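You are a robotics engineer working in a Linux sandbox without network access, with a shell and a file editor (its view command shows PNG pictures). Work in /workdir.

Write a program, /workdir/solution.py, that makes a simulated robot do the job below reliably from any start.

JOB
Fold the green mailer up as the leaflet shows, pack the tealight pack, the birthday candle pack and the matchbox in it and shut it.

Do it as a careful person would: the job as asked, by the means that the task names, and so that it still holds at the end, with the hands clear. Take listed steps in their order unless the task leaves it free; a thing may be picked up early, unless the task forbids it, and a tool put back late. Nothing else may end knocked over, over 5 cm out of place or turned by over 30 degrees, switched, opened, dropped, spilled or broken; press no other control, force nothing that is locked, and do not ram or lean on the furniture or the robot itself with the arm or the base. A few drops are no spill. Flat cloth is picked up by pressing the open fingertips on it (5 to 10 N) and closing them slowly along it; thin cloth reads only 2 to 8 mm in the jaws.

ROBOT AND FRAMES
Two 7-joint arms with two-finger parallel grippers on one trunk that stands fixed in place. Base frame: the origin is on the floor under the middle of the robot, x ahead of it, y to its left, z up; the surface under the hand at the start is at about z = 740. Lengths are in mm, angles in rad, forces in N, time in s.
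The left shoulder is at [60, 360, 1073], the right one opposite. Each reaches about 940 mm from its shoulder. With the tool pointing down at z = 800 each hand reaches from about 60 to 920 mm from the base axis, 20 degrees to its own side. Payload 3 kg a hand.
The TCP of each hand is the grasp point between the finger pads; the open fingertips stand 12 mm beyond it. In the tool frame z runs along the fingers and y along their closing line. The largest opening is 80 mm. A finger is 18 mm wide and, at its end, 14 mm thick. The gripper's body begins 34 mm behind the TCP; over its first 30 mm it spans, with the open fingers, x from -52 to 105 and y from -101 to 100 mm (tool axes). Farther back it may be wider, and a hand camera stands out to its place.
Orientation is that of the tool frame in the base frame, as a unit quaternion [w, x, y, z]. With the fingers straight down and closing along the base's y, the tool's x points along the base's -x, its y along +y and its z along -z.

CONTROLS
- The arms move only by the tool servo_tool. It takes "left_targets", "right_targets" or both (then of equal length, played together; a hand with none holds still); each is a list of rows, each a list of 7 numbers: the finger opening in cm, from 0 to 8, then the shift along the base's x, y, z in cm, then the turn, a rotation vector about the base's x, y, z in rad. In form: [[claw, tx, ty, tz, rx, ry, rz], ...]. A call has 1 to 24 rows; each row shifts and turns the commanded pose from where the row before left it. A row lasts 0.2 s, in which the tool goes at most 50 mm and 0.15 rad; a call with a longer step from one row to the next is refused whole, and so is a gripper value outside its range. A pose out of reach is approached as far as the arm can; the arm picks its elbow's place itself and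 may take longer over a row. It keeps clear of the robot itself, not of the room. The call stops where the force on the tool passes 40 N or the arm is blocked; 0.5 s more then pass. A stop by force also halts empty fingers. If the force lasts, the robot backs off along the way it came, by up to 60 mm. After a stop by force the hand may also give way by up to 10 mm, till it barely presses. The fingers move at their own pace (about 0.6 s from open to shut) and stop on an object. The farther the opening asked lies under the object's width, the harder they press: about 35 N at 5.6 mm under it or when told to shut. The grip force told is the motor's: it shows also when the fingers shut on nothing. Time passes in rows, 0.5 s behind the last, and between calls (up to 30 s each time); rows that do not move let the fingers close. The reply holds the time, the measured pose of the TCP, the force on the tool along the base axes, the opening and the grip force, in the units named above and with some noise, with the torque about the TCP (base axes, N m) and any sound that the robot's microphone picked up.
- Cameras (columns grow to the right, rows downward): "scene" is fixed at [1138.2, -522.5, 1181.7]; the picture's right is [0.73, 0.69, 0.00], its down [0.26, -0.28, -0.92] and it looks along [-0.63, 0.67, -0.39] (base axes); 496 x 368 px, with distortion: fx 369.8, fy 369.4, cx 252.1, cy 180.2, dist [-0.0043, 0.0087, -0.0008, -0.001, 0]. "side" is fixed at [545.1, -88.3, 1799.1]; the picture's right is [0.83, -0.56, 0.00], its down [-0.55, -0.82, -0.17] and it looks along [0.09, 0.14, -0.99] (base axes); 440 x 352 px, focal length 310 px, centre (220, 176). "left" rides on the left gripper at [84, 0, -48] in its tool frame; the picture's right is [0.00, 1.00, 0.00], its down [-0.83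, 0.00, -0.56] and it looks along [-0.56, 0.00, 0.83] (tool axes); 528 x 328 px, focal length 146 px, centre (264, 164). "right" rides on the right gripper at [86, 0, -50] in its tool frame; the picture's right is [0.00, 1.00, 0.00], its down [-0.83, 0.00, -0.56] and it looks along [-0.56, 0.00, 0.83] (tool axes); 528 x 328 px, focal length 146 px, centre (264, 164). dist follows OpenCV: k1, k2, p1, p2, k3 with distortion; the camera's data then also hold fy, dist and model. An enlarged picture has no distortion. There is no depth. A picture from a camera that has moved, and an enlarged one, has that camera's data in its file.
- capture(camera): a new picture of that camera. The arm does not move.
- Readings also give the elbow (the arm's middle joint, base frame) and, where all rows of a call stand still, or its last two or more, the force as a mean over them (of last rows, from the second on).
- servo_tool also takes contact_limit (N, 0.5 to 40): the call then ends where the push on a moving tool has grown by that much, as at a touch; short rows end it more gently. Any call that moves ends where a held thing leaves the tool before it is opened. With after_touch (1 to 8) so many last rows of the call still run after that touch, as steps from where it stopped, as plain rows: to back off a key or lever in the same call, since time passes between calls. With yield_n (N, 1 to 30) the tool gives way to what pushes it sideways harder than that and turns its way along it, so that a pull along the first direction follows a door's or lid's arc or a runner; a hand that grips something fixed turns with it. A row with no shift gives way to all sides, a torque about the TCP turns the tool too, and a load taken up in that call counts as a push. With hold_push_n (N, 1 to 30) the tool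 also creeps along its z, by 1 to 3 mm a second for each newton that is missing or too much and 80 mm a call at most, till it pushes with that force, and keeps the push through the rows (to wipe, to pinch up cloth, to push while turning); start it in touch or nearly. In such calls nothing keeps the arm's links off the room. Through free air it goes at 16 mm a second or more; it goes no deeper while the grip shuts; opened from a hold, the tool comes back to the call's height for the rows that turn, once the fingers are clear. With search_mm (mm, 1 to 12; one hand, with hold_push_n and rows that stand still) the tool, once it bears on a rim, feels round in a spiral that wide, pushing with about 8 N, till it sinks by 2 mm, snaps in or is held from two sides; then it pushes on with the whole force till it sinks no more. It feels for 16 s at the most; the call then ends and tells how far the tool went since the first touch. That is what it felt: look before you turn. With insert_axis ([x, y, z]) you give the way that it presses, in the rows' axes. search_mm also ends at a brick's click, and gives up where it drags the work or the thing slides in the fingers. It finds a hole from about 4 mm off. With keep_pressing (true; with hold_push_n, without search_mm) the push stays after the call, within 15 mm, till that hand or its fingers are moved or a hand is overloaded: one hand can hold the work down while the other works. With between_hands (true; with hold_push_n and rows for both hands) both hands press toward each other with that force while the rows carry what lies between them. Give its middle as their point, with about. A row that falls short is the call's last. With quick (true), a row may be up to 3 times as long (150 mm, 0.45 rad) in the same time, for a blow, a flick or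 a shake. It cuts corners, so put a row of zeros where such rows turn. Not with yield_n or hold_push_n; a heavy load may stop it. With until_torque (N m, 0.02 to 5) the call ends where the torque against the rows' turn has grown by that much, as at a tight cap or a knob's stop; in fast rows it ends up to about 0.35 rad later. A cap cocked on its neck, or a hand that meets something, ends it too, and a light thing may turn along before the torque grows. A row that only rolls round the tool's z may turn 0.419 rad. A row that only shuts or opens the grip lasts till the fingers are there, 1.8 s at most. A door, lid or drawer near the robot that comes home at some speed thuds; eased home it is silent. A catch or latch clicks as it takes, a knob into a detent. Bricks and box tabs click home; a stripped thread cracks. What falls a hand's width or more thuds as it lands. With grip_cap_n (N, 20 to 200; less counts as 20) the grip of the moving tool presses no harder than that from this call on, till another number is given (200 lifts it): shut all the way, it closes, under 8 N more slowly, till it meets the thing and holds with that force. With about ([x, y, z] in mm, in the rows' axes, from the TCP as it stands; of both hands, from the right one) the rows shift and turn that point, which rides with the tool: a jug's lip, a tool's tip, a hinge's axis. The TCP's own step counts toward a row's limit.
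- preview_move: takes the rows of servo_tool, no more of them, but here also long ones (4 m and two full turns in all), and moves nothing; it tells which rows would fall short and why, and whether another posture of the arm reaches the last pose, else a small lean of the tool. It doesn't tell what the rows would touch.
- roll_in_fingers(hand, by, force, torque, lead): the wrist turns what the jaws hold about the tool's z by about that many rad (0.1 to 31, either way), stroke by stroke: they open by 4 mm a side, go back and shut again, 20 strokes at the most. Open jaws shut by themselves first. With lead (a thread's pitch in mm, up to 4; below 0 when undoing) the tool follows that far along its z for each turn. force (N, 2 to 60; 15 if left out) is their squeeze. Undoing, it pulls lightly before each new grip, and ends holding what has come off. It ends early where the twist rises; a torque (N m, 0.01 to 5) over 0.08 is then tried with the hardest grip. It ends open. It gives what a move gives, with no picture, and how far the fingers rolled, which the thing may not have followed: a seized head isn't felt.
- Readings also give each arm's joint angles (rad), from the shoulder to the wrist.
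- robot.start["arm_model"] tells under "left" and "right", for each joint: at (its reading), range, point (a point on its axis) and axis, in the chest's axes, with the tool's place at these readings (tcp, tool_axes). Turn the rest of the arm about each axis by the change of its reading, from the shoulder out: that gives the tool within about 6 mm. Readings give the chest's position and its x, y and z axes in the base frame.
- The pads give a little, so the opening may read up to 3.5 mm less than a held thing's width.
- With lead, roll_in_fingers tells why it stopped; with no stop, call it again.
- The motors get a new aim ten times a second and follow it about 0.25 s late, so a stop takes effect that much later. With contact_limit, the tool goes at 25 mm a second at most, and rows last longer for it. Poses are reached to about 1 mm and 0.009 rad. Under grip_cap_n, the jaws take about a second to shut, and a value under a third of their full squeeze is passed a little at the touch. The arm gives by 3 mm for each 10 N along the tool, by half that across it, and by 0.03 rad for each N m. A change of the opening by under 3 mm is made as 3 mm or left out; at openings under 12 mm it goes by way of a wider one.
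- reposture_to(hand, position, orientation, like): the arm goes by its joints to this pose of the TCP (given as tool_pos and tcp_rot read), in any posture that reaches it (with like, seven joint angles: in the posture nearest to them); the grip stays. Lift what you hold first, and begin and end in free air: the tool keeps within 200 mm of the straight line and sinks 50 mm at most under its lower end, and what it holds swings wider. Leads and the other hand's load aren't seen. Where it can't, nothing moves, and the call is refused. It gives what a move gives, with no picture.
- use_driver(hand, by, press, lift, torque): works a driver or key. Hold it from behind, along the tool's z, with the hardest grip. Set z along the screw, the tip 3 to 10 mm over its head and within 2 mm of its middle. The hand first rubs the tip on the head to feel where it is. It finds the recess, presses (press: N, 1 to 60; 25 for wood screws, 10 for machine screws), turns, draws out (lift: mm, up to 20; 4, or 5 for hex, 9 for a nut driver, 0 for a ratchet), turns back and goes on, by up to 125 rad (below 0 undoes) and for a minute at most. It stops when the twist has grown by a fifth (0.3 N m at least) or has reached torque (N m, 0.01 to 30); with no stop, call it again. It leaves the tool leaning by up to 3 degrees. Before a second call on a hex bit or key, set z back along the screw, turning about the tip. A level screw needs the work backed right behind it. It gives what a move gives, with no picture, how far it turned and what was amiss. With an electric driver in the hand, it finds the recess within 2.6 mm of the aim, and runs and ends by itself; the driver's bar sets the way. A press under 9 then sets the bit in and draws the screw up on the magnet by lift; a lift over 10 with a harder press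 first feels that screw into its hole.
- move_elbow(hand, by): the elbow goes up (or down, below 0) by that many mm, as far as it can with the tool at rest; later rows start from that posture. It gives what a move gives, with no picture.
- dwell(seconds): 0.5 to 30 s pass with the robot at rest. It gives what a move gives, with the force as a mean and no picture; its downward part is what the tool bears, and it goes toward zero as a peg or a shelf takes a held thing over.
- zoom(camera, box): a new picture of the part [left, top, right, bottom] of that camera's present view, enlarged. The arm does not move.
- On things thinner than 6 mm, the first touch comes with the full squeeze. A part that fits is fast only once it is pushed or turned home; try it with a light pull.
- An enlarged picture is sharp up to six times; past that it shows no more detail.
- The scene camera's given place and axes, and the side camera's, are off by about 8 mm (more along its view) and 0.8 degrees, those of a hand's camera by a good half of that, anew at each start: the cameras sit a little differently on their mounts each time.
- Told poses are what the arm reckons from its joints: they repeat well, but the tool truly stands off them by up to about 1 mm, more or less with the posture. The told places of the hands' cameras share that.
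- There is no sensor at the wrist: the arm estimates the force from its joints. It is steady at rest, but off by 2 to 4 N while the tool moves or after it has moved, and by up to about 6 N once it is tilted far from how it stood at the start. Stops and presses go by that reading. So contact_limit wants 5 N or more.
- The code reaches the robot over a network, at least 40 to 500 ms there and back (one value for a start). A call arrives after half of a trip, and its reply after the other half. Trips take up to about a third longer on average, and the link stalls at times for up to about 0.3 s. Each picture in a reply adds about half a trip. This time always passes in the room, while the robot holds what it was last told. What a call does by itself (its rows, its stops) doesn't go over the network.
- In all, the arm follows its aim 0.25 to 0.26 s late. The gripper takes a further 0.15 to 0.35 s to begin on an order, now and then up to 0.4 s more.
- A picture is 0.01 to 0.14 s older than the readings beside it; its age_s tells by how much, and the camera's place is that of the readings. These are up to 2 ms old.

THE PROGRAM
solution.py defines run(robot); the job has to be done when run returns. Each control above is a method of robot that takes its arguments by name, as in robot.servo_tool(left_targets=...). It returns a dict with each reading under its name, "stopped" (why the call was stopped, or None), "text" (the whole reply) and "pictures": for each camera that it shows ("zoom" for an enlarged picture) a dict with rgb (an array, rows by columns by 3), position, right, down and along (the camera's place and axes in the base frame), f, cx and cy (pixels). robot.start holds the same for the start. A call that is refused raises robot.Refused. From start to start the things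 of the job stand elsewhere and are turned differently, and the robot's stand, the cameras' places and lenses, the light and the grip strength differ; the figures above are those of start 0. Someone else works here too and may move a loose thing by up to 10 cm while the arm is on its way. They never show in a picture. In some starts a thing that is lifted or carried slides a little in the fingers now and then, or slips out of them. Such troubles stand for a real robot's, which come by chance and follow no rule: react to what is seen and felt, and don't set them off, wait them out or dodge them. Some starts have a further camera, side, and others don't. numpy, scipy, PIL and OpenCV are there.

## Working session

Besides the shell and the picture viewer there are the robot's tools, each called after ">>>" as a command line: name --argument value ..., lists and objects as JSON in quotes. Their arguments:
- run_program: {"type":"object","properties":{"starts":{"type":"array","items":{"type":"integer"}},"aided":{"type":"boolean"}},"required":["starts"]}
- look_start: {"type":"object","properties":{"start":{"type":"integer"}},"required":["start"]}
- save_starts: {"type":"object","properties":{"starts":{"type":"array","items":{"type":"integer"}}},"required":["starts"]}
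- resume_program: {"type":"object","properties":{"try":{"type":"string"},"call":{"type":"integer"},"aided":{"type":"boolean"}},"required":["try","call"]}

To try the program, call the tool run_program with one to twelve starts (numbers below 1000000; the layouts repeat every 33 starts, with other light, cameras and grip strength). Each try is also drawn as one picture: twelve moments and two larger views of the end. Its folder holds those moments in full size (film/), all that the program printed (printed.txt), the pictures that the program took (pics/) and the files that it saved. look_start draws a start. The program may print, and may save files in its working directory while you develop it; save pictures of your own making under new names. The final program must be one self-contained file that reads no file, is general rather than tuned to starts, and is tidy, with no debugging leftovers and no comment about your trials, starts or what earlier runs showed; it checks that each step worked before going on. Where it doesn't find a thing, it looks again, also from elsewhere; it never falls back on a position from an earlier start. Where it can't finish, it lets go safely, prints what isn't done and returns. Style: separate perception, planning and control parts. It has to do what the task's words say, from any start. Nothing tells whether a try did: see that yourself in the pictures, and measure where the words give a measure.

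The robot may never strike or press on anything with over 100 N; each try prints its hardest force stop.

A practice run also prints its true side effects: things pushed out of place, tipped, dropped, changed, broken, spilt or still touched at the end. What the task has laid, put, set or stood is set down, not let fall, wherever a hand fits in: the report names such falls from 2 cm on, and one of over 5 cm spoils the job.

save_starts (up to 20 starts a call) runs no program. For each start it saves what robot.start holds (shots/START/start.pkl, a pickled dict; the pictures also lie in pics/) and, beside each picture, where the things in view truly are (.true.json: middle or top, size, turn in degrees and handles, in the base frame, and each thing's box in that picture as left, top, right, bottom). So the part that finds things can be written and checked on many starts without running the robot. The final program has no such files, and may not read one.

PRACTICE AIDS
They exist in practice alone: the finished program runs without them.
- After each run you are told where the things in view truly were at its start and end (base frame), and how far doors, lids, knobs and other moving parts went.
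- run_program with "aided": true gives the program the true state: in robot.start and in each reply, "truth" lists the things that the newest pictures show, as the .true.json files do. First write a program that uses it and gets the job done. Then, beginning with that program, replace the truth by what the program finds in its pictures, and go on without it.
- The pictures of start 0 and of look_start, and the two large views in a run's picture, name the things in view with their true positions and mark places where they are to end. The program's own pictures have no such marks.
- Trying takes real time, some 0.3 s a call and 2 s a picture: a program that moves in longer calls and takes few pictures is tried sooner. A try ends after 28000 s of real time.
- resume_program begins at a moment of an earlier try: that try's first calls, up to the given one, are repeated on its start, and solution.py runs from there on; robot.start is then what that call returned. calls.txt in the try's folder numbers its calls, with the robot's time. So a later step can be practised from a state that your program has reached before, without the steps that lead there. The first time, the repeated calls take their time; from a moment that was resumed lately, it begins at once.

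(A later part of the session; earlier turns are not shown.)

```bash
cd /workdir && cat runs/096_start7/steps.txt && awk -F'[# ]' '$2>=268 && $2<=330' runs/096_start7/trace.txt | cut -c1-210
```

```text
survey p-0,2,0 p-0,-1,0 p-1,2,0
#50 move tealight r1.1 a[-1.  0.] c[ 0. -3.] ok0.84 e-1,-1,0 p-1,1,-0
#86 front r1.0 ok0.96 e-1,-1,0 F=87
#122 >a wing r1.0 ok0.86 e-1,-0,0 at 558,119,-73 fe+=-3/-10
#145 a wing l0.7 ok0.94 e0,-1,0 w-=62
#172 back l0.8 ok0.91 e-0,-0,0 B=78 lid=-10 w-=49/47
#203 backE- l1.0 ok0.82 e0,-1,1 be-=66/68 w-=47/64
#228 frontE- l0.5 ok0.86 e0,-2,0 fe-=69/78 w-=62/64
#252 raise- l1.0 ok0.79 e0,-1,1 fe-=69/84 o-=49 t-=16/-0 i-=13/35
#289 roll- l0.9
#268 raise- ser B=71 fe+=-10 fe-=78 be-=68 t-=12 i-=87 @-0.1,1.7,-0.1,z0 l(-206,0,65.4)w79.2 f(-3,1,3) r(62,-58,57.8)w2.9 f(3,-2,7)
#269 raise- ser B=71 fe+=-10 fe-=78 t-=2 i-=42 @-1.2,1.4,0.1,z0 l(-267,-0,71.5)w79.4 f(-2,0,-1) r(61,-58,58.0)w2.9 f(1,-1,6)
#270 raise- ser B=71 fe+=-10 fe-=78 be-=68 t-=2 i-=42 @-1.7,1.3,0.2,z0 l(-201,0,89.2)w70.4 f(-4,0,1) r(60,-58,58.0)w2.9 f(1,-2,8)
#271 raise- ser B=71 fe+=-10 fe-=78 be-=68 t-=2 i-=42 @-1.7,1.1,-0.0,z1 l(-181,0,48.6)w70.4 f(-3,-2,1) r(60,-58,58.0)w2.9 f(0,-2,7)
#272 raise- ser B=71 fe+=-10 fe-=78 be-=68 o-=3 t-=4 i-=56 @-1.7,1.1,-0.0,z1 l(-182,0,48.9)w2.9 f(-6,-2,1) r(60,-58,58.0)w2.9 f(1,-2,7)
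#273 raise- ser carried B=67 fe+=-10 i-=21 w-=64 @-2.6,1.8,0.2,z2 l(-72,0,121.0)w2.9 f(-5,2,-0) r(60,-58,58.3)w2.9 f(1,-0,6)
#274 raise- dwe carried B=67 fe+=-10 i-=21 w-=64 @-2.3,1.9,0.1,z2 l(-71,0,120.5)w2.9 f(-4,1,0) r(61,-58,58.3)w2.9 f(1,-1,6)
#275 raise- ser fe+=-10 fe-=88 be-=74 o-=58 i-=35 w-=64 @-2.2,1.5,0.1,z1 l(-126,-0,111.7)w2.9 f(-0,0,-0) r(60,-58,57.9)w2.9 f(1,-1,6)
#276 raise- ser fe+=-10 fe-=86 be-=68 o-=49 i-=35 w-=64 @-2.2,1.5,0.1,z1 l(-126,-0,111.7)w50.6 f(-0,-0,1) r(60,-58,57.8)w2.9 f(-1,-0,6)
#277 raise- ser fe+=-10 fe-=86 be-=68 o-=48 i-=35 w-=64 @-2.2,1.7,0.1,z1 l(-123,-1,157.6)w50.6 f(-0,1,-0) r(60,-58,57.8)w2.9 f(-1,-0,6)
#278 raise- ser fe+=-10 fe-=86 be-=68 o-=48 i-=35 w-=64 @-3.0,0.4,0.0,z1 l(-123,-1,157.1)w50.6 f(-0,1,0) r(59,-59,57.9)w2.9 f(-0,-0,1)
#279 raise- ser F=87 fe+=-10 fe-=84 be-=68 o-=48 i-=35 w-=64 @-3.2,0.5,-0.1,z0 l(-123,-1,157.1)w50.6 f(-0,1,0) r(59,-59,57.9)w39.8 f(-1,-0,0)
#280 raise- ser F=87 fe+=-10 fe-=84 be-=68 o-=48 i-=35 w-=64 @-3.2,0.5,-0.1,z0 l(-123,-1,157.1)w50.6 f(-0,1,1) r(79,-58,95.8)w39.8 f(-0,-0,-0)
#281 raise- ser F=87 lid=-11 fe+=-10 fe-=84 be-=68 o-=48 i-=35 w-=64 @-3.1,0.4,-0.2,z0
#290 roll- rep F=87 lid=-11 fe+=-10 be-=68 o-=48 i-=35 w-=64 @-0.8,0.2,-0.5,z0
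#291 roll- rep F=87 B=67 lid=-11 be-=68 o-=48 i-=35 w-=64 @-1.0,0.3,-0.3,z0
#292 roll- rep B=67 lid=-11 fe+=-10 be-=68 o-=48 i-=35 w-=64 @-0.9,0.3,-0.2,z0
#293 roll- ser B=67 lid=-11 fe+=-10 be-=68 o-=48 i-=35 w-=64 @-0.9,0.3,-0.2,z0
#294 roll- ser B=68 fe-=83 be-=68 o-=48 i-=35 @-0.8,0.3,0.3,z0 l(-232,-1,64.9)w60.5 f(-1,-2,0) r(144,83,76.6)w39.8 f(-2,-1,0)
#299 roll- ser B=67 fe+=-10 w+=-2 be-=68 o-=48 i-=35 @-0.5,0.2,0.4,z4 l(-232,-1,64.9)w60.5 f(-1,-2,0) r(127,74,39.6)w39.8 f(-0,-1,2)
#300 roll- ser B=68 fe+=-10 be+=2 w+=-7 be-=68 o-=47 i-=35 @1.1,-3.0,1.8,z1 l(-232,-1,64.8)w60.5 f(-1,-2,0) r(127,74,39.4)w2.9 f(-1,-1,2)
#301 roll- ser fe+=-10 be+=2 w+=-7 be-=85 o-=42 i-=35 @1.0,-3.5,2.2,z1 l(-232,-1,64.9)w60.5 f(-2,-2,0) r(127,59,42.1)w2.9 f(-1,1,7)
#302 roll- ser be+=2 w+=-6 t-=12 i-=74 w-=155 @2.3,-3.4,2.6,z0 l(-103,2,67.5)w60.5 f(-8,2,4) r(128,60,42.2)w2.9 f(-0,1,6)
#303 roll- ser backed B=88 be+=3 w+=-4 t-=12 i-=83 w-=141 @2.3,-4.5,3.4,z1 l(-72,0,64.3)w60.5 f(-4,-1,0) r(128,60,42.0)w2.9 f(0,2,7)
#304 roll- ser over w+=-7 t-=10 i-=129 @0.9,-0.7,0.6,z1 l(-69,1,42.3)w42.0 f(-2,-1,5) r(128,60,42.1)w2.9 f(2,-0,7)
#305 roll- ser closing w+=-6 t-=47 i-=125 @0.4,-0.5,0.6,z1 l(-82,0,41.5)w13.9 f(-1,1,2) r(128,60,42.1)w2.9 f(-0,-0,0) stopped in row 9 (left hand): the held thing left the tool; 
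#306 roll- ser closing w+=-6 t-=47 i-=124 @0.6,-0.1,0.8,z1 l(-82,1,41.8)w13.6 f(2,2,4) r(128,60,42.0)w2.9 f(1,-2,11)
#307 roll- ser w+=-6 t-=49 i-=124 @0.5,-0.3,0.9,z0 l(-83,0,41.1)w13.2 f(1,2,6) r(128,60,42.1)w2.9 f(1,-2,12)
#308 roll- ser w+=-7 t-=53 i-=121 @0.3,-0.0,0.7,z0 l(-83,-0,36.8)w13.0 f(-0,0,15) r(128,60,42.1)w2.9 f(0,-1,11)
#309 roll- ser flat w+=-7 i-=72 @0.3,0.2,0.5,z0 l(-83,-0,33.3)w34.1 f(-1,-3,24) r(128,60,42.1)w2.9 f(0,-1,11)
#310 roll- dwe flat w+=-7 i-=71 @0.3,0.2,0.5,z0 l(-83,-0,33.3)w34.1 f(-1,-3,24) r(128,60,42.1)w2.9 f(0,-1,11)
#311 roll- ser w+=-7 t-=82 i-=82 @0.4,0.5,0.5,z1 l(-84,-0,34.2)w34.1 f(-1,0,4) r(128,61,42.0)w2.9 f(0,-1,11)
#312 roll- ser w+=-7 t-=77 i-=93 @-0.6,1.0,0.0,z0 l(-84,-0,34.8)w20.5 f(1,-0,4) r(128,61,42.1)w2.9 f(0,-1,11)
#313 roll- ser shut w+=-7 t-=69 i-=111 @-0.2,1.2,0.4,z1 l(-85,-0,35.6)w9.2 f(-3,-0,3) r(128,61,42.0)w2.9 f(1,-0,11)
#314 roll- ser w+=-7 t-=69 i-=111 @-0.5,1.5,0.1,z0 l(-85,0,35.4)w9.2 f(-7,-5,19) r(128,61,42.0)w2.9 f(0,0,10)
#315 roll- ser clicked w+=-7 t-=71 i-=110 @-0.4,1.7,0.1,z0 l(-85,0,35.1)w9.2 f(-9,-8,29) r(128,61,42.0)w2.9 f(1,0,10)
#316 roll- ser clicked w+=-7 t-=72 i-=108 @-0.2,1.6,-0.0,z0 l(-85,1,35.0)w9.2 f(-8,-7,26) r(128,61,42.0)w2.9 f(1,0,10)
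#317 roll- ser seated w+=-7 @-0.2,1.6,-0.0,z0 l(-84,1,33.1)w14.3 f(-3,-3,19) r(128,61,42.0)w2.9 f(1,-0,10) click, click
#318 roll- dwe seated w+=-7 @-0.2,1.6,-0.0,z0 l(-84,1,33.1)w14.3 f(-3,-3,19) r(128,61,42.0)w2.9 f(1,0,10)
#319 roll- ser F=88 w+=-8 t-=88 @-0.3,1.9,0.1,z1 l(-85,-1,34.4)w26.4 f(-3,-0,3) r(128,61,41.8)w2.9 f(1,-2,9)
#320 roll- ser w+=-8 t-=88 w-=106 @-0.3,2.1,-0.4,z2 l(-85,-1,82.1)w26.4 f(-1,0,0) r(129,61,41.2)w2.9 f(1,-1,9)
#321 roll- ser w+=-8 t-=88 w-=110 @-1.8,1.5,-0.5,z2 l(-85,-1,81.9)w26.4 f(-2,0,-0) r(128,60,41.3)w2.9 f(1,1,2)
#322 roll- ser t-=88 w-=95 @9.6,6.7,1.6,z0 l(-85,-1,82.1)w26.4 f(-1,1,-0) r(128,60,39.4)w39.8 f(-1,-0,1)
#323 roll- ser t-=88 w-=92 @10.5,7.4,1.7,z0 l(-85,-1,82.0)w26.4 f(-1,1,-0) r(144,59,78.7)w39.8 f(-0,-1,-1)
#324 roll- ser lid=-13 t-=88 w-=101 @21.7,62.8,-1.9,z171
#329 roll- rep F=88 fe+=-10 t-=88 @53.9,129.5,1.2,z54
```

View /workdir/runs/096_start7/film.png

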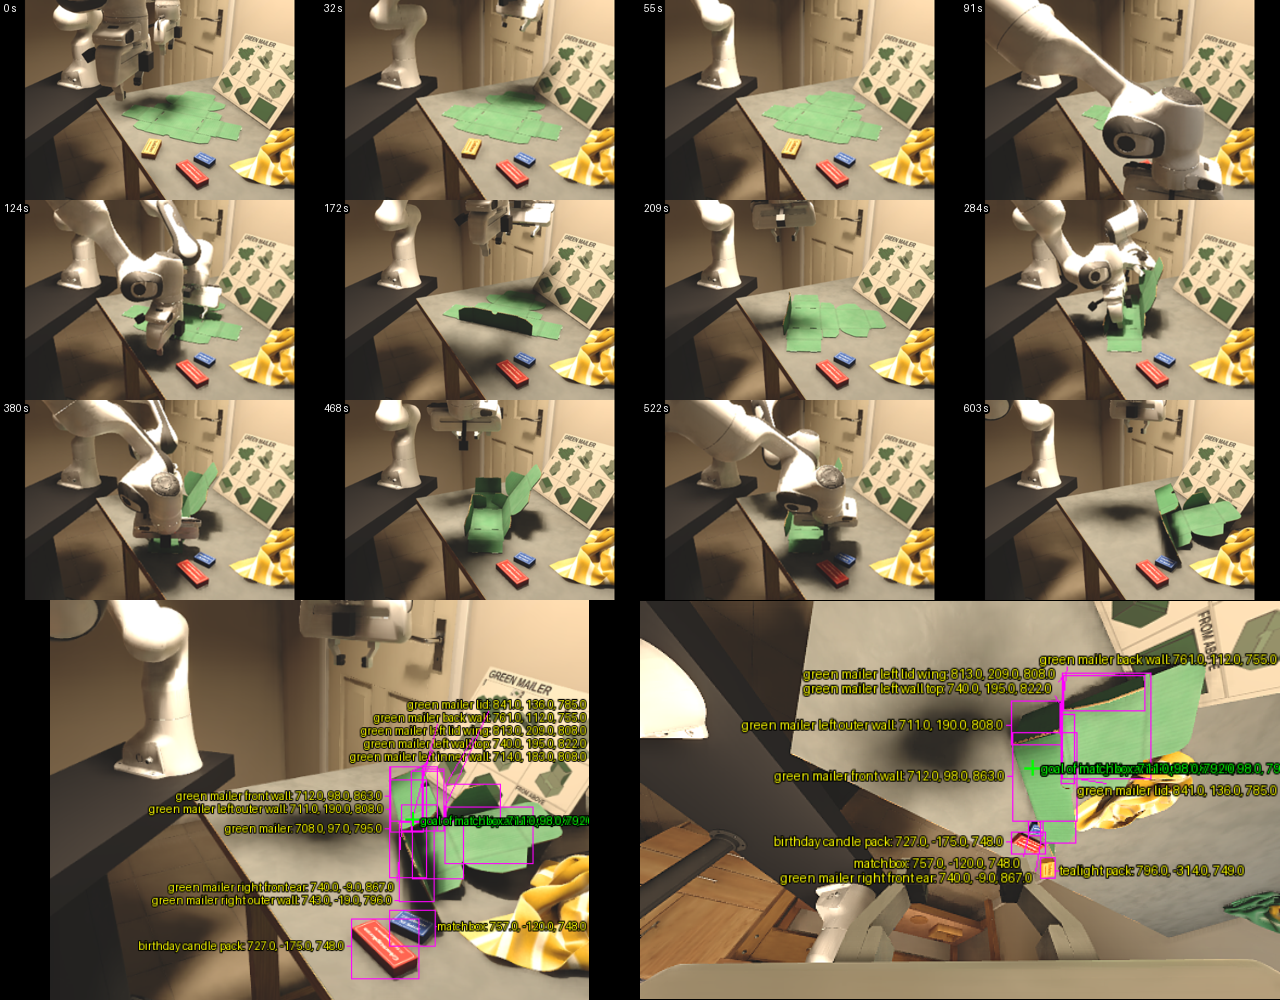

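```bash
cd /workdir && grep -n "roll" runs/096_start3/steps.txt runs/096_start2/steps.txt | cut -c1-200; grep "roll+" runs/096_start3/trace.txt | grep -v " rep " | cut -c1-170 | sed 's/ ser//' | sed -n 6,26p; echo; awk -F'[# ]' '$2>=300 && $2<=333' runs/096_start2/trace.txt | grep -v " rep " | sed 's/ ser//' | cut -c1-170; grep -n "def is_latched" -A8 src/*.py
```

```text
runs/096_start3/steps.txt:10:#278 roll+ r1.0 ok0.62 e0,-3,-0 B=90 fe+=90 be+=90 o+=90 t+=90 i+=90
runs/096_start3/steps.txt:14:#415 roll- l1.0 ok0.58 e0,-0,0 t+=90/78 fe-=70/86 be-=66/85 o-=48 t-=83/64 i-=26/51
runs/096_start3/steps.txt:15:#458 roll- l1.0 ok0.64 e-1,-0,0 t+=90/78 fe-=90 be-=90 o-=90 i-=90
runs/096_start2/steps.txt:10:#290 roll+ r1.0 ok0.79 e0,2,0 B=80 fe+=74/82 be+=69/78 o+=46/50 t+=74/40 i+=18/74 w-=62
runs/096_start2/steps.txt:11:#333 roll+ r1.0 ok0.79 e-0,1,0 B=80 fe+=73/81 be+=69/78 o+=46/50 t+=72/41 i+=21/73
runs/096_start2/steps.txt:12:#374 roll+ r1.0 ok0.76 e-1,1,-0 B=90 fe+=90 be+=90 o+=90 t+=90/88 i+=90
runs/096_start2/steps.txt:16:#509 roll- l1.0 ok0.73 e-1,1,-0 fe-=90 be-=90 o-=90 t-=90 i-=90
#291 roll+ t+=13 i+=76 w-=44 @0.3,1.8,0.8,z1 l(-128,60,40.4)w3.0 f(0,-1,10) r(103,0,67.7)w59.9 f(4,2,2)
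#292 roll+ backed t+=11 i+=83 w-=44 @-0.2,1.2,0.5,z2 l(-128,60,40.1)w3.0 f(-1,-1,9) r(73,-1,65.2)w59.9 f(3,3,0)
#293 roll+ over F=83 t+=10 i+=132 w-=44 @-0.9,1.3,0.2,z2 l(-129,60,40.1)w3.0 f(-2,-0,12) r(70,-1,42.6)w39.6 f(2,-1,2)
#294 roll+ closing F=83 t+=49 i+=124 w-=44 @-0.6,1.2,0.1,z1 l(-128,60,40.3)w3.0 f(1,1,3) r(83,-1,42.0)w13.3 f(0,-0,-2) stopped in row 9 (right hand): the held thing l
#295 roll+ closing F=83 t+=49 i+=123 w-=44 @-0.3,2.1,0.2,z2 l(-128,60,40.1)w3.0 f(-1,2,11) r(83,0,42.6)w13.3 f(2,-0,1)
#296 roll+ F=83 t+=50 i+=123 w-=44 @-0.4,1.9,0.2,z1 l(-128,60,40.3)w3.0 f(-1,2,13) r(84,-0,41.4)w13.3 f(0,-1,2)
#297 roll+ F=83 t+=53 i+=120 w-=44 @-0.1,2.3,0.6,z0 l(-128,60,40.6)w3.0 f(-0,1,12) r(84,1,37.3)w13.3 f(3,-7,15)
#298 roll+ flat F=84 i+=72 w-=44 @-0.1,2.3,0.6,z0 l(-128,60,40.5)w3.0 f(-0,1,12) r(82,1,33.8)w34.4 f(3,-8,24)
#299 roll+ dwe flat F=84 i+=72 w-=44 @-0.1,2.3,0.6,z0 l(-128,60,40.5)w3.0 f(-0,2,12) r(82,1,33.7)w34.4 f(3,-8,24)
#300 roll+ F=84 t+=83 i+=79 w-=44 @-0.3,2.4,0.5,z1 l(-128,60,40.5)w3.0 f(-0,1,13) r(84,0,34.8)w34.4 f(0,-0,4)
#301 roll+ F=84 t+=80 i+=88 w-=44 @0.1,2.2,0.5,z0 l(-127,60,40.5)w3.0 f(-0,1,13) r(83,0,35.2)w20.7 f(0,-0,4)
#302 roll+ shut F=84 t+=69 i+=111 w-=44 @-0.3,2.4,0.5,z1 l(-128,60,40.4)w3.0 f(-1,-0,12) r(86,1,36.2)w9.2 f(4,-3,3)
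#303 roll+ F=84 t+=69 i+=111 w-=44 @-0.3,2.4,0.5,z0 l(-128,60,40.4)w3.0 f(-1,0,11) r(86,1,36.2)w9.2 f(6,-9,18)
#304 roll+ clicked F=84 t+=73 i+=107 w-=44 @-0.8,2.5,0.5,z0 l(-128,60,40.4)w3.0 f(-1,1,10) r(86,1,35.8)w9.2 f(10,-15,30)
#305 roll+ clicked F=84 t+=76 i+=104 w-=44 @-0.7,2.7,0.5,z0 l(-128,60,40.4)w3.0 f(-2,1,10) r(86,1,35.5)w9.2 f(9,-12,28)
#306 roll+ seated F=87 w-=44 @-0.7,2.7,0.5,z0 l(-128,60,40.4)w3.0 f(-2,0,11) r(84,1,33.6)w14.4 f(4,-7,21) click, click
#307 roll+ dwe seated F=87 w-=44 @-0.7,2.7,0.5,z0 l(-128,60,40.4)w3.0 f(-2,0,11) r(84,2,33.6)w14.4 f(4,-7,20)
#308 roll+ F=88 w-=44 @-1.1,2.1,0.0,z0 l(-128,60,40.4)w3.0 f(-1,0,12) r(84,-1,33.9)w26.3 f(1,2,6)
#309 roll+ w-=44 @-0.9,1.1,-0.5,z1 l(-128,60,40.1)w3.0 f(-2,1,12) r(84,-1,78.8)w26.3 f(-1,-0,-2)
#310 roll+ w-=44 @-1.2,0.1,-0.5,z1 l(-128,59,40.4)w3.0 f(1,2,2) r(84,-1,78.7)w26.3 f(-1,-0,-2)
#311 roll+ w-=44 @-1.2,0.1,-0.5,z0 l(-128,59,40.4)w40.0 f(1,1,2) r(84,-1,78.7)w26.3 f(-1,-0,-2)

#300 roll+ B=68 be+=69 o+=47 i+=36 fe-=-11 w-=48 @0.5,1.0,0.1,z0 l(-126,73,38.7)w40.0 f(-1,1,0) r(232,-1,63.9)w60.2 f(-0,2,1)
#301 roll+ B=69 be+=69 o+=47 i+=36 fe-=-11 w-=48 @0.8,1.0,0.1,z0 l(-126,73,38.7)w2.7 f(-1,0,1) r(232,-1,63.9)w60.2 f(-0,2,1)
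#302 roll+ fe+=82 o+=41 i+=36 fe-=-11 w-=48 @1.5,2.0,0.8,z2 l(-127,60,40.4)w2.7 f(0,1,11) r(232,-1,63.9)w60.2 f(0,2,1)
#303 roll+ t+=14 i+=82 w-=48 @1.2,2.2,1.1,z1 l(-127,59,40.9)w2.7 f(1,-0,12) r(102,0,65.7)w60.2 f(3,1,5)
#304 roll+ backed F=84 t+=11 i+=85 w-=48 @0.7,1.9,0.8,z2 l(-127,60,40.5)w2.7 f(-0,-1,11) r(72,-1,64.1)w60.5 f(1,1,2)
#305 roll+ over F=84 t+=10 i+=131 w-=48 @-0.4,2.9,0.8,z1 l(-128,60,40.9)w2.7 f(-1,0,11) r(69,-0,40.3)w42.1 f(-0,0,4)
#306 roll+ closing F=84 t+=50 i+=125 w-=48 @-0.3,3.5,0.6,z1 l(-128,60,40.9)w2.7 f(2,0,2) r(83,-0,39.5)w11.9 f(0,1,2) stopped in row 9 (right hand): the held thing left th
#307 roll+ closing F=84 t+=47 i+=124 w-=48 @0.6,3.1,0.8,z2 l(-128,60,40.8)w2.7 f(1,2,10) r(83,-0,41.7)w14.9 f(-1,1,-0)
#308 roll+ F=84 t+=48 i+=124 w-=48 @0.6,3.1,0.8,z1 l(-127,60,40.9)w2.7 f(1,-0,10) r(83,-0,40.2)w14.9 f(-2,1,2)
#309 roll+ F=84 t+=65 i+=110 w-=48 @0.8,3.6,1.2,z0 l(-127,60,41.3)w2.7 f(2,0,11) r(84,1,36.6)w13.8 f(1,-1,11)
#310 roll+ flat F=84 t+=70 i+=104 w-=48 @0.8,3.9,1.4,z0 l(-127,60,41.2)w2.7 f(2,1,10) r(83,1,36.0)w34.0 f(4,-7,24)
#311 roll+ dwe flat F=84 t+=70 i+=104 w-=48 @0.8,3.9,1.4,z0 l(-127,60,41.2)w2.7 f(2,1,10) r(83,1,36.0)w34.0 f(4,-6,24)
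#312 roll+ F=84 t+=67 i+=96 w-=48 @0.6,3.6,1.1,z1 l(-127,61,41.2)w2.7 f(1,0,11) r(84,1,36.5)w34.0 f(0,-1,4)
#313 roll+ F=84 t+=67 i+=105 w-=48 @0.6,3.6,1.1,z1 l(-127,61,41.2)w2.7 f(1,0,11) r(84,0,36.5)w20.0 f(-0,1,4)
#314 roll+ shut F=84 t+=67 i+=113 w-=48 @-0.3,4.0,0.8,z1 l(-128,61,41.1)w2.7 f(0,2,10) r(85,-0,37.0)w9.2 f(2,-2,3)
#315 roll+ F=84 t+=67 i+=113 w-=48 @-0.3,4.0,0.8,z0 l(-128,61,40.8)w2.7 f(-0,2,11) r(84,-0,36.6)w9.2 f(4,-8,18)
#316 roll+ clicked F=84 t+=67 i+=113 w-=48 @-0.3,4.0,0.8,z0 l(-128,61,40.8)w2.7 f(-0,3,10) r(84,-0,36.5)w9.2 f(6,-10,28)
#317 roll+ clicked F=84 t+=67 i+=113 w-=48 @-0.3,4.0,0.8,z0 l(-128,61,40.8)w2.7 f(-0,3,10) r(84,-0,36.5)w9.2 f(6,-10,28)
#318 roll+ seated F=84 t+=69 i+=108 w-=48 @-0.3,4.0,0.8,z0 l(-128,61,40.8)w2.7 f(-1,2,10) r(84,1,36.1)w14.3 f(4,-6,20)
#319 roll+ dwe seated F=84 t+=69 i+=108 w-=48 @-0.3,4.2,0.8,z0 l(-128,61,40.8)w2.7 f(-1,2,11) r(84,1,36.1)w14.3 f(4,-5,20)
#320 roll+ F=84 t+=68 i+=101 w-=48 @-0.3,4.2,0.8,z0 l(-128,61,40.8)w2.7 f(-1,1,10) r(84,0,36.3)w26.2 f(-1,-0,8)
#321 roll+ fe+=88 o+=83 t+=41 i+=75 w-=48 @1.4,4.9,1.6,z2 l(-128,61,40.6)w2.7 f(0,1,9) r(84,-1,81.4)w26.2 f(2,0,1)
#322 roll+ fe+=88 o+=83 t+=41 i+=74 w-=48 @1.0,3.9,1.6,z1 l(-128,60,40.6)w2.7 f(-1,0,2) r(84,-1,81.0)w26.2 f(1,-0,0)
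#323 roll+ fe+=86 be+=87 o+=70 t+=41 i+=74 w-=60 @-12.8,3.1,0.9,z0 l(-128,59,40.6)w39.7 f(-1,1,2) r(84,-0,81.5)w26.2 f(1,0,1)
#324 roll+ fe+=85 be+=84 o+=63 t+=41 i+=74 w-=61 @-14.5,2.6,1.1,z0 l(-145,59,80.2)w39.7 f(-0,-0,-0) r(84,-0,81.7)w26.2 f(1,0,1)
#325 roll+ F=84 lid=-12 fe+=82 be+=78 o+=50 t+=40 i+=74 w-=61 @-14.2,2.6,1.3,z0
src/a_geometry.py:220:def is_latched(folds, side):
src/a_geometry.py-221-    """An outer wall stays upright only while the inner wall's tabs hold it."""
src/a_geometry.py-222-    return folds["outer" + side] > 80
src/a_geometry.py-223-
src/a_geometry.py-224-
src/a_geometry.py-225-def latched_folds(folds):
src/a_geometry.py-226-    return {name: angle for side in "+-" if is_latched(folds, side) for name, angle in side_folds(side).items()}
src/a_geometry.py-227-
src/a_geometry.py-228-
```

```bash
cd /workdir && grep -n "t+=7[0-9]" runs/096_start3/trace.txt | sed -n 2,3p | cut -c1-120; awk -F'[# ]' '$2>=311 && $2<=325' runs/096_start3/trace.txt | sed 's/ ser//' | cut -c1-170 | head -8; grep -v "t+=7" runs/096_start3/trace.txt | grep -c "t+="; grep "t+=" runs/096_start3/trace.txt | awk -F'[# ]' '$2>=312' | sed 's/ ser//' | cut -c1-190 | head -8; grep -h "click" runs/096_start*/trace.txt | grep -v clicked | cut -c1-200; sed -n 95,175p src/a_geometry.py
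```

```text
159:#305 roll+ ser clicked F=84 t+=76 i+=104 w-=44 @-0.7,2.7,0.5,z0 l(-128,60,40.4)w3.0 f(-2,1,10) r(86,1,35.5)w9.2 f(9,
219:#400 raise- dwe carried lid=-10 t+=78 i+=101 fe-=88 be-=87 o-=76 t-=53 i-=-18 w-=126 @5.6,0.6,-0.0,z2 l(-73,0,122.5)
#311 roll+ w-=44 @-1.2,0.1,-0.5,z0 l(-128,59,40.4)w40.0 f(1,1,2) r(84,-1,78.7)w26.3 f(-1,-0,-2)
#312 roll+ w-=44 @-1.2,0.1,-0.5,z0 l(-144,59,80.1)w40.0 f(0,-0,2) r(84,-1,78.6)w26.3 f(-0,0,-1)
#313 roll+ F=88 lid=-8 w-=44 @-1.3,-0.2,-0.4,z0
#322 backE- rep F=88 lid=-8 fe-=-9 w-=44 @-3.2,0.6,0.4,z0
#323 backE- rep lid=-8 w-=44 @-3.1,0.5,0.5,z0
#324 backE- rep lid=-8 w-=44 @-3.1,0.5,0.5,z0
#325 backE- rep F=88 lid=-8 w-=44 @-3.2,0.6,0.4,z0
19
#399 raise- carried F=88 B=83 t+=86 i+=94 fe-=77 be-=64 o-=20 t-=112 w-=82 @3.3,4.6,0.0,z26 l(-85,4,122.0)w15.5 f(-26,8,4) r(74,-56,60.6)w3.0 f(25,-8,10)
#400 raise- dwe carried lid=-10 t+=78 i+=101 fe-=88 be-=87 o-=76 t-=53 i-=-18 w-=126 @5.6,0.6,-0.0,z2 l(-73,0,122.5)w3.0 f(-2,0,3) r(62,-58,53.8)w3.0 f(5,2,-5)
#401 raise- B=87 t+=78 i+=101 fe-=86 be-=84 o-=45 t-=52 i-=-5 w-=74 @3.9,0.4,0.2,z3 l(-126,-0,111.7)w3.0 f(3,-2,-1) r(61,-58,55.2)w3.0 f(2,4,-0)
#402 raise- B=87 t+=78 i+=101 fe-=85 be-=82 o-=35 t-=52 i-=-2 w-=74 @4.2,-0.1,0.6,z2 l(-126,-0,111.7)w50.0 f(0,-0,0) r(61,-58,54.7)w3.0 f(3,3,-2)
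#403 raise- B=88 t+=78 i+=101 fe-=85 be-=82 o-=35 t-=52 i-=-2 w-=74 @4.2,-0.1,0.6,z2 l(-124,-1,156.4)w50.0 f(0,0,1) r(61,-58,54.5)w3.0 f(2,3,-2)
#404 raise- B=88 t+=78 i+=101 fe-=85 be-=82 o-=35 t-=52 i-=-2 w-=74 @4.2,-0.7,0.4,z5 l(-124,-1,156.6)w50.0 f(1,0,1) r(61,-58,57.4)w3.0 f(2,3,-2)
#405 raise- B=88 t+=78 i+=101 fe-=84 be-=81 o-=34 t-=52 i-=-2 w-=74 @3.7,-0.5,0.9,z0 l(-124,-1,156.6)w50.0 f(1,0,1) r(61,-58,58.4)w40.0 f(1,3,-2)
#406 raise- t+=78 i+=101 fe-=84 be-=81 o-=34 t-=52 i-=-2 w-=74 @3.7,-0.5,0.9,z0 l(-124,-1,156.5)w50.0 f(1,0,1) r(81,-59,96.1)w40.0 f(1,3,-1)
#400 roll+ ser seated F=87 i+=92 w-=61 @0.4,1.7,-0.1,z0 l(-128,60,40.9)w2.7 f(-2,2,12) r(84,0,33.9)w14.3 f(3,-6,19) click, click
#306 roll+ ser seated F=87 w-=44 @-0.7,2.7,0.5,z0 l(-128,60,40.4)w3.0 f(-2,0,11) r(84,1,33.6)w14.4 f(4,-7,21) click, click
#308 roll+ ser seated F=87 w-=48 @-0.4,4.1,1.2,z0 l(-129,60,40.2)w2.8 f(3,3,7) r(83,0,34.2)w14.6 f(3,-9,21) click, click
#317 roll- ser seated w+=-7 @-0.2,1.6,-0.0,z0 l(-84,1,33.1)w14.3 f(-3,-3,19) r(128,61,42.0)w2.9 f(1,-0,10) click, click
        n = max(1, round(np.linalg.norm(b - a) / spacing))
        parts.append(a + (b - a) * np.arange(n)[:, None] / n)
    return np.vstack(parts)


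def within_outline(polygon, spacing, margin=0.0):
    low, high = np.min(polygon, 0), np.max(polygon, 0)
    axes = [np.linspace(a, b, 2 * max(1, round((b - a) / spacing)) + 1)[1::2] for a, b in zip(low, high)]
    grid = np.stack(np.meshgrid(*axes), -1).reshape(-1, 2)
    return grid[inside(polygon, grid) > margin]


def at_height(points, z):
    return np.c_[points, np.full(len(points), float(z))]


class Pose(namedtuple("Pose", "p R w")):
    """Place and axes of a tool, and the opening of its jaws."""

    def moved(self, shift):
        return Pose(self.p + np.asarray(shift, float), self.R, self.w)

    def backed(self, distance):
        return self.moved(-distance * self.R[:, 2])

    def opened(self, w):
        return Pose(self.p, self.R, w)

    def under(self, T):
        return Pose(apply(T, self.p), T[:3, :3] @ self.R, self.w)

    def mirrored(self):
        flip = np.diag([-1.0, 1.0, 1.0])
        return Pose(flip @ self.p, flip @ self.R @ np.diag([1.0, -1.0, 1.0]), self.w)

    def on(self, side):
        return self if side == "+" else self.mirrored()

    def steps_to(self, other, shift, angle):
        """How many equal steps of at most that shift and angle (rad) lead to the other pose."""
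        turned = Rotation.from_matrix(other.R @ self.R.T).magnitude()
        return max(1, math.ceil(max(np.linalg.norm(other.p - self.p) / shift, turned / angle) - 1e-6))

    def towards(self, other, part):
        vector = Rotation.from_matrix(other.R @ self.R.T).as_rotvec()
        R = Rotation.from_rotvec(vector * part).as_matrix() @ self.R
        return Pose(self.p + (other.p - self.p) * part, R, other.w)


def subdivide(paths, shift, angle):
    """Cuts paths of poses that are played together into short steps; the first poses are left out."""
    length = max(len(path) for path in paths.values())
    padded = {key: list(path) + [path[-1]] * (length - len(path)) for key, path in paths.items()}
    steps = {key: [] for key in paths}
    for i in range(1, length):
        n = max(path[i - 1].steps_to(path[i], shift, angle) for path in padded.values())
        for key, path in padded.items():
            steps[key] += [path[i - 1].towards(path[i], (k + 1) / n) for k in range(n)]
    return steps


# ------------------------------------------------------- model of the mailer

CARD = 3.0
Panel = namedtuple("Panel", "parent hinge axis outline")


def rectangle(x0, x1, y0, y1):
    return [(x0, y0), (x1, y0), (x1, y1), (x0, y1)]


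def mailer_panels():
    """The panels of the flat blank; the names of the side panels end in the sign of their x."""
    ear = [(85, 61.5), (137, 61.5), (139, 64), (139, 106), (115, 119.5), (85, 121)]
    wing = [(77, 126), (87, 128.5), (98, 134), (109, 143), (117.5, 152), (124.5, 163), (132, 177),
            (132, 211.5), (77, 232)]
    tuck = [(72, 238.6), (72, 277), (69, 287), (62, 294), (52, 297)]
    notch = [(-11, -123.4), (-8, -116), (0, -112.4), (8, -116), (11, -123.4)]
    panels = {
        "base": Panel(None, None, None, rectangle(-88.3, 88.3, -59, 59)),
        "front": Panel("base", (0, -59), (-1, 0), [(-85, -123.4)] + notch + [(85, -123.4), (85, -59), (-85, -59)]),
```

```bash
cd /workdir && awk -F'[# ]' '$2>=386 && $2<=399' runs/096_start3/trace.txt | sed 's/ ser//' | cut -c1-250; sed -n 10,15p runs/096_start3/steps.txt; for s in 2 4 7; do grep "raise" runs/096_start$s/trace.txt | grep -A5 "caught" | sed 's/ ser//; s/ r(.*//; s/ [fb]e[+-]=[-0-9]*//g' | cut -c1-130 | grep -v "^--" | awk 'NR%6==1||NR%6==2||NR%6==3||NR%6==0'; done; sed -n 175,236p src/a_geometry.py
```

```text
#387 raise- B=88 lid=-9 fe-=73 @-0.1,0.2,-0.1,z0 l(-283,-0,37.7)w79.5 f(-0,-0,2) r(61,-58,57.4)w40.0 f(2,2,-2)
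#388 raise- B=88 lid=-9 fe-=73 @-0.5,0.1,0.3,z1 l(-283,-0,37.7)w79.5 f(-0,-0,2) r(61,-58,57.9)w3.0 f(3,3,-1)
#389 raise- B=88 lid=-9 fe-=73 @-0.7,0.1,0.4,z1 l(-283,-1,37.8)w79.5 f(-0,-0,2) r(61,-58,57.8)w3.0 f(2,1,6)
#390 raise- B=88 lid=-9 fe-=73 @-0.7,0.1,0.4,z0 l(-282,-1,18.8)w79.5 f(1,0,2) r(61,-58,57.8)w3.0 f(3,1,6)
#391 raise- B=88 lid=-9 fe-=73 @0.9,0.7,0.3,z0 l(-275,0,13.1)w78.4 f(-6,2,3) r(62,-58,57.8)w3.0 f(5,1,5)
#392 raise- B=88 lid=-9 fe-=73 t-=2 i-=2 @3.5,1.0,0.4,z0 l(-272,0,20.1)w77.7 f(-9,4,2) r(65,-57,57.8)w3.0 f(10,-2,5)
#393 raise- caught B=88 lid=-9 fe-=73 t-=13 i-=28 @4.3,1.0,0.6,z0 l(-256,1,49.3)w77.3 f(-12,-0,9) r(66,-57,57.6)w3.0 f(11,-2,4)
#394 raise- B=88 fe-=73 be-=60 t-=12 i-=84 w-=74 @1.8,1.1,0.2,z0 l(-207,-1,65.4)w79.2 f(-2,-1,1) r(63,-57,57.8)w3.0 f(5,2,4)
#395 raise- B=88 lid=-9 fe-=73 t-=2 i-=41 @1.0,1.3,0.2,z1 l(-267,-0,71.7)w79.5 f(0,1,0) r(62,-57,57.8)w3.0 f(4,3,4)
#396 raise- B=88 fe-=73 be-=60 t-=2 i-=41 w-=74 @0.8,1.1,0.5,z1 l(-202,-0,89.2)w70.7 f(0,0,3) r(62,-57,57.7)w3.0 f(4,4,4)
#397 raise- B=88 fe-=73 be-=60 t-=2 i-=41 w-=74 @0.8,1.1,0.5,z1 l(-182,-1,48.1)w70.7 f(1,0,4) r(62,-57,57.7)w3.0 f(4,3,5)
#398 raise- B=88 fe-=73 be-=60 o-=3 t-=4 i-=56 w-=74 @-0.7,1.0,0.2,z1 l(-182,-1,48.1)w3.0 f(3,-1,3) r(61,-57,57.6)w3.0 f(3,2,6)
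#399 raise- carried F=88 B=83 t+=86 i+=94 fe-=77 be-=64 o-=20 t-=112 w-=82 @3.3,4.6,0.0,z26 l(-85,4,122.0)w15.5 f(-26,8,4) r(74,-56,60.6)w3.0 f(25,-8,10)
#278 roll+ r1.0 ok0.62 e0,-3,-0 B=90 fe+=90 be+=90 o+=90 t+=90 i+=90
#321 backE- l1.0 ok0.72 e0,-1,0 be-=66/60 w-=75
#350 frontE- l1.0 ok0.65 e-0,-0,0 fe-=70/73
#379 raise- l1.0 ok0.60 e1,-1,0 t+=90/78 i+=90/101 fe-=70/84 be-=66/81 o-=37/34 t-=24/52 i-=22/-2
#415 roll- l1.0 ok0.58 e0,-0,0 t+=90/78 fe-=70/86 be-=66/85 o-=48 t-=83/64 i-=26/51
#458 roll- l1.0 ok0.64 e-1,-0,0 t+=90/78 fe-=90 be-=90 o-=90 i-=90
#268 raise+ caught B=73 t+=12 i+=32 @-2.5,1.2,0.3,z1 l(-63,-59,57.3)w3.0 f(-11,-3,6)
#269 raise+ B=73 t+=12 i+=88 @0.1,1.4,0.1,z0 l(-61,-59,57.4)w3.0 f(-4,-0,5)
#270 raise+ B=73 t+=2 i+=42 @1.3,1.5,-0.0,z1 l(-60,-59,57.3)w3.0 f(-1,1,6)
#273 raise+ B=73 o+=3 t+=5 i+=56 @1.3,1.5,-0.0,z1 l(-60,-59,57.3)w3.0 f(-1,2,6)
#487 raise- caught B=88 lid=-14 t+=88 i+=92 t-=14 i-=29 @3.9,-0.4,0.2,z0 l(-256,2,49.5)w78.8 f(-10,0,6)
#488 raise- B=88 t+=88 i+=92 t-=13 i-=83 w-=71 @2.6,-0.1,0.4,z0 l(-206,1,65.8)w79.9 f(-1,-2,0)
#489 raise- B=88 lid=-14 t+=88 i+=92 t-=2 i-=40 @0.9,-0.3,0.2,z1 l(-267,0,71.8)w79.9 f(-1,1,-2)
#492 raise- B=88 t+=88 i+=92 o-=3 t-=6 i-=55 w-=71 @0.4,-0.2,0.4,z1 l(-181,-0,48.8)w2.7 f(-0,1,2)
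#257 raise+ caught B=73 t+=14 i+=29 @-3.6,1.8,0.6,z1 l(-64,-58,57.9)w2.8 f(-4,0,9)
#258 raise+ B=73 t+=12 i+=85 @-2.0,2.4,0.3,z0 l(-62,-57,57.8)w2.8 f(-2,1,10)
#259 raise+ B=73 t+=2 i+=41 @-1.2,2.1,0.1,z1 l(-62,-57,57.8)w2.8 f(-0,2,9)
#262 raise+ B=73 o+=3 t+=5 i+=55 @0.6,1.9,0.3,z1 l(-60,-58,57.9)w2.8 f(3,3,9)
#397 raise- caught B=88 lid=-13 t+=88 i+=92 t-=13 i-=31 @2.9,0.6,-0.3,z0 l(-257,1,51.3)w79.0 f(-8,-0,8)
#398 raise- B=88 t+=88 i+=92 t-=12 i-=86 w-=74 @1.3,0.4,-0.2,z1 l(-206,-0,66.0)w79.8 f(-1,-1,0)
#399 raise- B=88 lid=-13 t+=88 i+=92 i-=41 @-0.1,0.5,0.0,z1 l(-267,0,71.0)w80.1 f(2,0,1)
#402 raise- B=88 t+=88 i+=92 o-=3 t-=4 i-=56 w-=74 @-0.7,0.2,0.2,z1 l(-181,0,48.5)w2.8 f(3,0,1)
#267 raise- caught B=71 t-=13 i-=32 @2.2,1.1,-0.1,z0 l(-255,1,49.3)w78.3 f(-11,-0,6)
#268 raise- B=71 t-=12 i-=87 @-0.1,1.7,-0.1,z0 l(-206,0,65.4)w79.2 f(-3,1,3)
#269 raise- B=71 t-=2 i-=42 @-1.2,1.4,0.1,z0 l(-267,-0,71.5)w79.4 f(-2,0,-1)
#272 raise- B=71 o-=3 t-=4 i-=56 @-1.7,1.1,-0.0,z1 l(-182,0,48.9)w2.9 f(-6,-2,1)
        "front": Panel("base", (0, -59), (-1, 0), [(-85, -123.4)] + notch + [(85, -123.4), (85, -59), (-85, -59)]),
        "back": Panel("base", (0, 59), (1, 0), rectangle(-85, 85, 59, 124)),
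        "lid": Panel("back", (0, 124), (1, 0), rectangle(-77, 77, 124, 238.6)),
        "tuck": Panel("lid", (0, 238.6), (1, 0), tuck + [(-x, y) for x, y in tuck[::-1]]),
    }
    for side, g in (("+", 1), ("-", -1)):
        for name, parent, x, outline in (
                ("front_ear", "front", 85, [(x, -y) for x, y in ear]),
                ("back_ear", "back", 85, ear),
                ("outer", "base", 88.3, rectangle(88.3, 153.2, -60.5, 60.5)),
                ("top", "outer" + side, 153.2, rectangle(153.2, 160, -56, 56)),
                ("inner", "top" + side, 160, [(160, -56), (222, -53), (222, 53), (160, 56)]),
                ("wing", "lid", 77, wing)):
            panels[name + side] = Panel(parent, (g * x, 0), (0, -g), [(g * x, y) for x, y in outline])
    return panels


PANELS = mailer_panels()
PANEL_POINTS = {name: at_height(np.vstack([along_outline(p.outline, 12), within_outline(p.outline, 20)]), CARD / 2)
                for name, p in PANELS.items()}


def panel_frames(folds):
    """For each panel, the motion from the flat blank to its place with these fold angles."""
    frames = {"base": np.eye(4)}
    for name, panel in PANELS.items():
        if panel.parent:
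            c, s = cos_sin(folds.get(name, 0.0))
            ax, ay = panel.axis
            K = np.array([[0, 0, ay], [0, 0, -ax], [-ay, ax, 0]], float)
            R = np.eye(3) + s * K + (1 - c) * K @ K
            hinge = np.array([*panel.hinge, CARD / 2])
            frames[name] = frames[panel.parent] @ rigid(R, hinge - R @ hinge)
    return frames


def mailer_points(folds):
    return np.vstack([apply(T, PANEL_POINTS[name]) for name, T in panel_frames(folds).items()])


def side_folds(side):
    """The fold angles of a finished side."""
    return {name + side: 90.0 for name in ("outer", "top", "inner", "front_ear", "back_ear")}


def is_latched(folds, side):
    """An outer wall stays upright only while the inner wall's tabs hold it."""
    return folds["outer" + side] > 80


def latched_folds(folds):
    return {name: angle for side in "+-" if is_latched(folds, side) for name, angle in side_folds(side).items()}


def other_hand(hand):
    return HANDS[1 - HANDS.index(hand)]


def other_side(name):
    return name.translate(str.maketrans("+-", "-+"))
```

```bash
cd /workdir && for s in 2 3 4 7; do echo s$s; grep "E[+-] " runs/096_start$s/trace.txt | grep -A1 "dwe pushed" | grep -v "^--" | sed 's/ ser//; s/ [tio][+-]=[-0-9]*//g; s/@[^ ]* //' | cut -c1-150; done; grep -h "E[+-] " runs/093_start*/steps.txt | cut -c1-80 | head -0
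```

```text
s2
#216 backE+ dwe pushed F=86 B=78 fe+=-12 be+=119 fe-=-12 l(-168,0,17.9)w79.9 f(0,-3,18) r(72,9,48.3)w0.0 f(-0,1,1)
#217 backE+ fe+=-12 be+=69 fe-=-12 l(-168,1,17.9)w79.9 f(1,-1,17) r(148,25,83.2)w0.0 f(-1,1,0)
#241 frontE+ dwe pushed F=86 B=73 fe+=132 be+=69 fe-=-12 l(-169,2,17.9)w79.9 f(-2,-1,19) r(76,-16,48.4)w0.0 f(0,2,2)
#242 frontE+ F=80 fe+=77 be+=69 fe-=-12 l(-169,2,17.9)w79.9 f(-2,-1,18) r(144,-42,79.2)w0.0 f(-1,2,1)
#431 backE- dwe pushed B=87 fe-=-11 be-=119 w-=123 l(-71,9,46.2)w0.0 f(-3,-1,-1) r(61,-57,60.2)w3.0 f(-0,3,8)
#432 backE- B=88 fe-=-11 be-=69 w-=71 l(-146,22,80.4)w0.0 f(-0,0,0) r(60,-58,60.1)w3.0 f(0,3,8)
#459 frontE- dwe pushed B=88 fe-=123 be-=69 w-=71 l(-76,-12,44.7)w0.0 f(-1,2,1) r(60,-59,58.5)w3.0 f(1,0,8)
#460 frontE- B=88 fe-=72 be-=69 w-=71 l(-144,-38,76.1)w0.0 f(-1,-1,0) r(59,-59,58.5)w3.0 f(-0,2,7)
s3
#205 backE+ dwe pushed F=85 B=82 fe+=-9 be+=122 fe-=-9 l(-168,0,17.6)w79.9 f(-1,-5,18) r(73,10,47.2)w0.0 f(0,1,2)
#206 backE+ fe+=-9 be+=71 fe-=-9 l(-168,1,17.6)w79.9 f(-0,-4,17) r(148,26,82.8)w0.0 f(1,2,0)
#229 frontE+ dwe pushed F=86 B=74 fe+=133 be+=71 fe-=-9 l(-168,2,17.6)w79.9 f(1,1,18) r(76,-15,47.2)w0.0 f(1,3,-1)
#230 frontE+ F=80 fe+=77 be+=71 fe-=-9 l(-168,2,17.6)w79.9 f(1,1,17) r(144,-40,77.5)w0.0 f(1,2,-1)
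#337 backE- dwe pushed B=88 lid=-12 fe-=-9 be-=118 w-=128 l(-72,7,44.6)w0.0 f(-2,-2,1) r(61,-57,58.6)w3.0 f(2,4,4)
#338 backE- B=88 fe-=-9 be-=60 w-=74 l(-148,21,79.6)w0.0 f(-0,0,2) r(61,-58,58.4)w3.0 f(2,3,4)
#366 frontE- dwe pushed B=88 fe-=126 be-=60 w-=74 l(-77,-13,45.0)w0.0 f(0,0,2) r(60,-58,57.8)w3.0 f(3,3,6)
#367 frontE- B=88 fe-=73 be-=60 w-=74 l(-144,-39,76.6)w0.0 f(-1,1,3) r(60,-58,57.8)w3.0 f(3,2,6)
s4
#205 backE+ dwe pushed F=85 B=77 fe+=-9 be+=118 fe-=-9 l(-169,1,17.2)w79.8 f(2,-1,16) r(71,10,47.6)w0.0 f(-1,-2,2)
#206 backE+ fe+=-9 be+=69 fe-=-9 l(-169,1,17.2)w79.8 f(2,-1,16) r(146,26,83.1)w0.0 f(-0,-1,0)
#229 frontE+ dwe pushed F=87 B=73 fe+=131 be+=69 fe-=-9 l(-169,3,17.2)w79.5 f(3,2,14) r(78,-16,47.0)w0.0 f(1,-2,1)
#230 frontE+ F=81 fe+=76 be+=69 fe-=-9 l(-169,3,17.2)w79.5 f(2,1,14) r(145,-42,77.9)w0.0 f(-0,-1,-0)
#339 backE- dwe pushed B=88 fe-=-9 be-=120 w-=126 l(-73,8,45.0)w0.0 f(-1,-1,1) r(60,-57,58.3)w2.8 f(-0,0,10)
#340 backE- B=88 fe-=-9 be-=69 w-=74 l(-148,22,79.7)w0.0 f(2,2,1) r(60,-58,58.3)w2.8 f(-0,1,9)
#368 frontE- dwe pushed B=88 fe-=124 be-=69 w-=74 l(-76,-12,44.2)w0.0 f(1,2,-0) r(60,-60,58.8)w2.8 f(-0,1,5)
#369 frontE- B=88 fe-=72 be-=69 w-=74 l(-144,-38,76.2)w0.0 f(2,2,0) r(60,-60,58.8)w2.8 f(0,0,6)
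s7
#216 backE- dwe pushed F=86 B=74 fe+=-10 fe-=-10 be-=118 l(-71,9,47.8)w0.0 f(-3,-2,2) r(168,1,17.7)w80.1 f(-0,-2,17)
#217 backE- fe+=-10 fe-=-10 be-=68 w-=64 l(-147,24,82.3)w0.0 f(-2,-1,-0) r(168,1,17.6)w80.1 f(-0,-1,16)
#240 frontE- dwe pushed F=85 B=71 fe+=-10 fe-=133 be-=68 l(-76,-16,46.7)w0.0 f(-4,-2,0) r(168,2,17.7)w79.9 f(-1,0,14)
#241 frontE- F=80 fe+=-10 fe-=78 be-=68 l(-144,-41,78.7)w0.0 f(-1,-2,0) r(168,2,17.7)w79.9 f(-1,1,14)grep: runs/093_start*/steps.txt: No such file or directory
```

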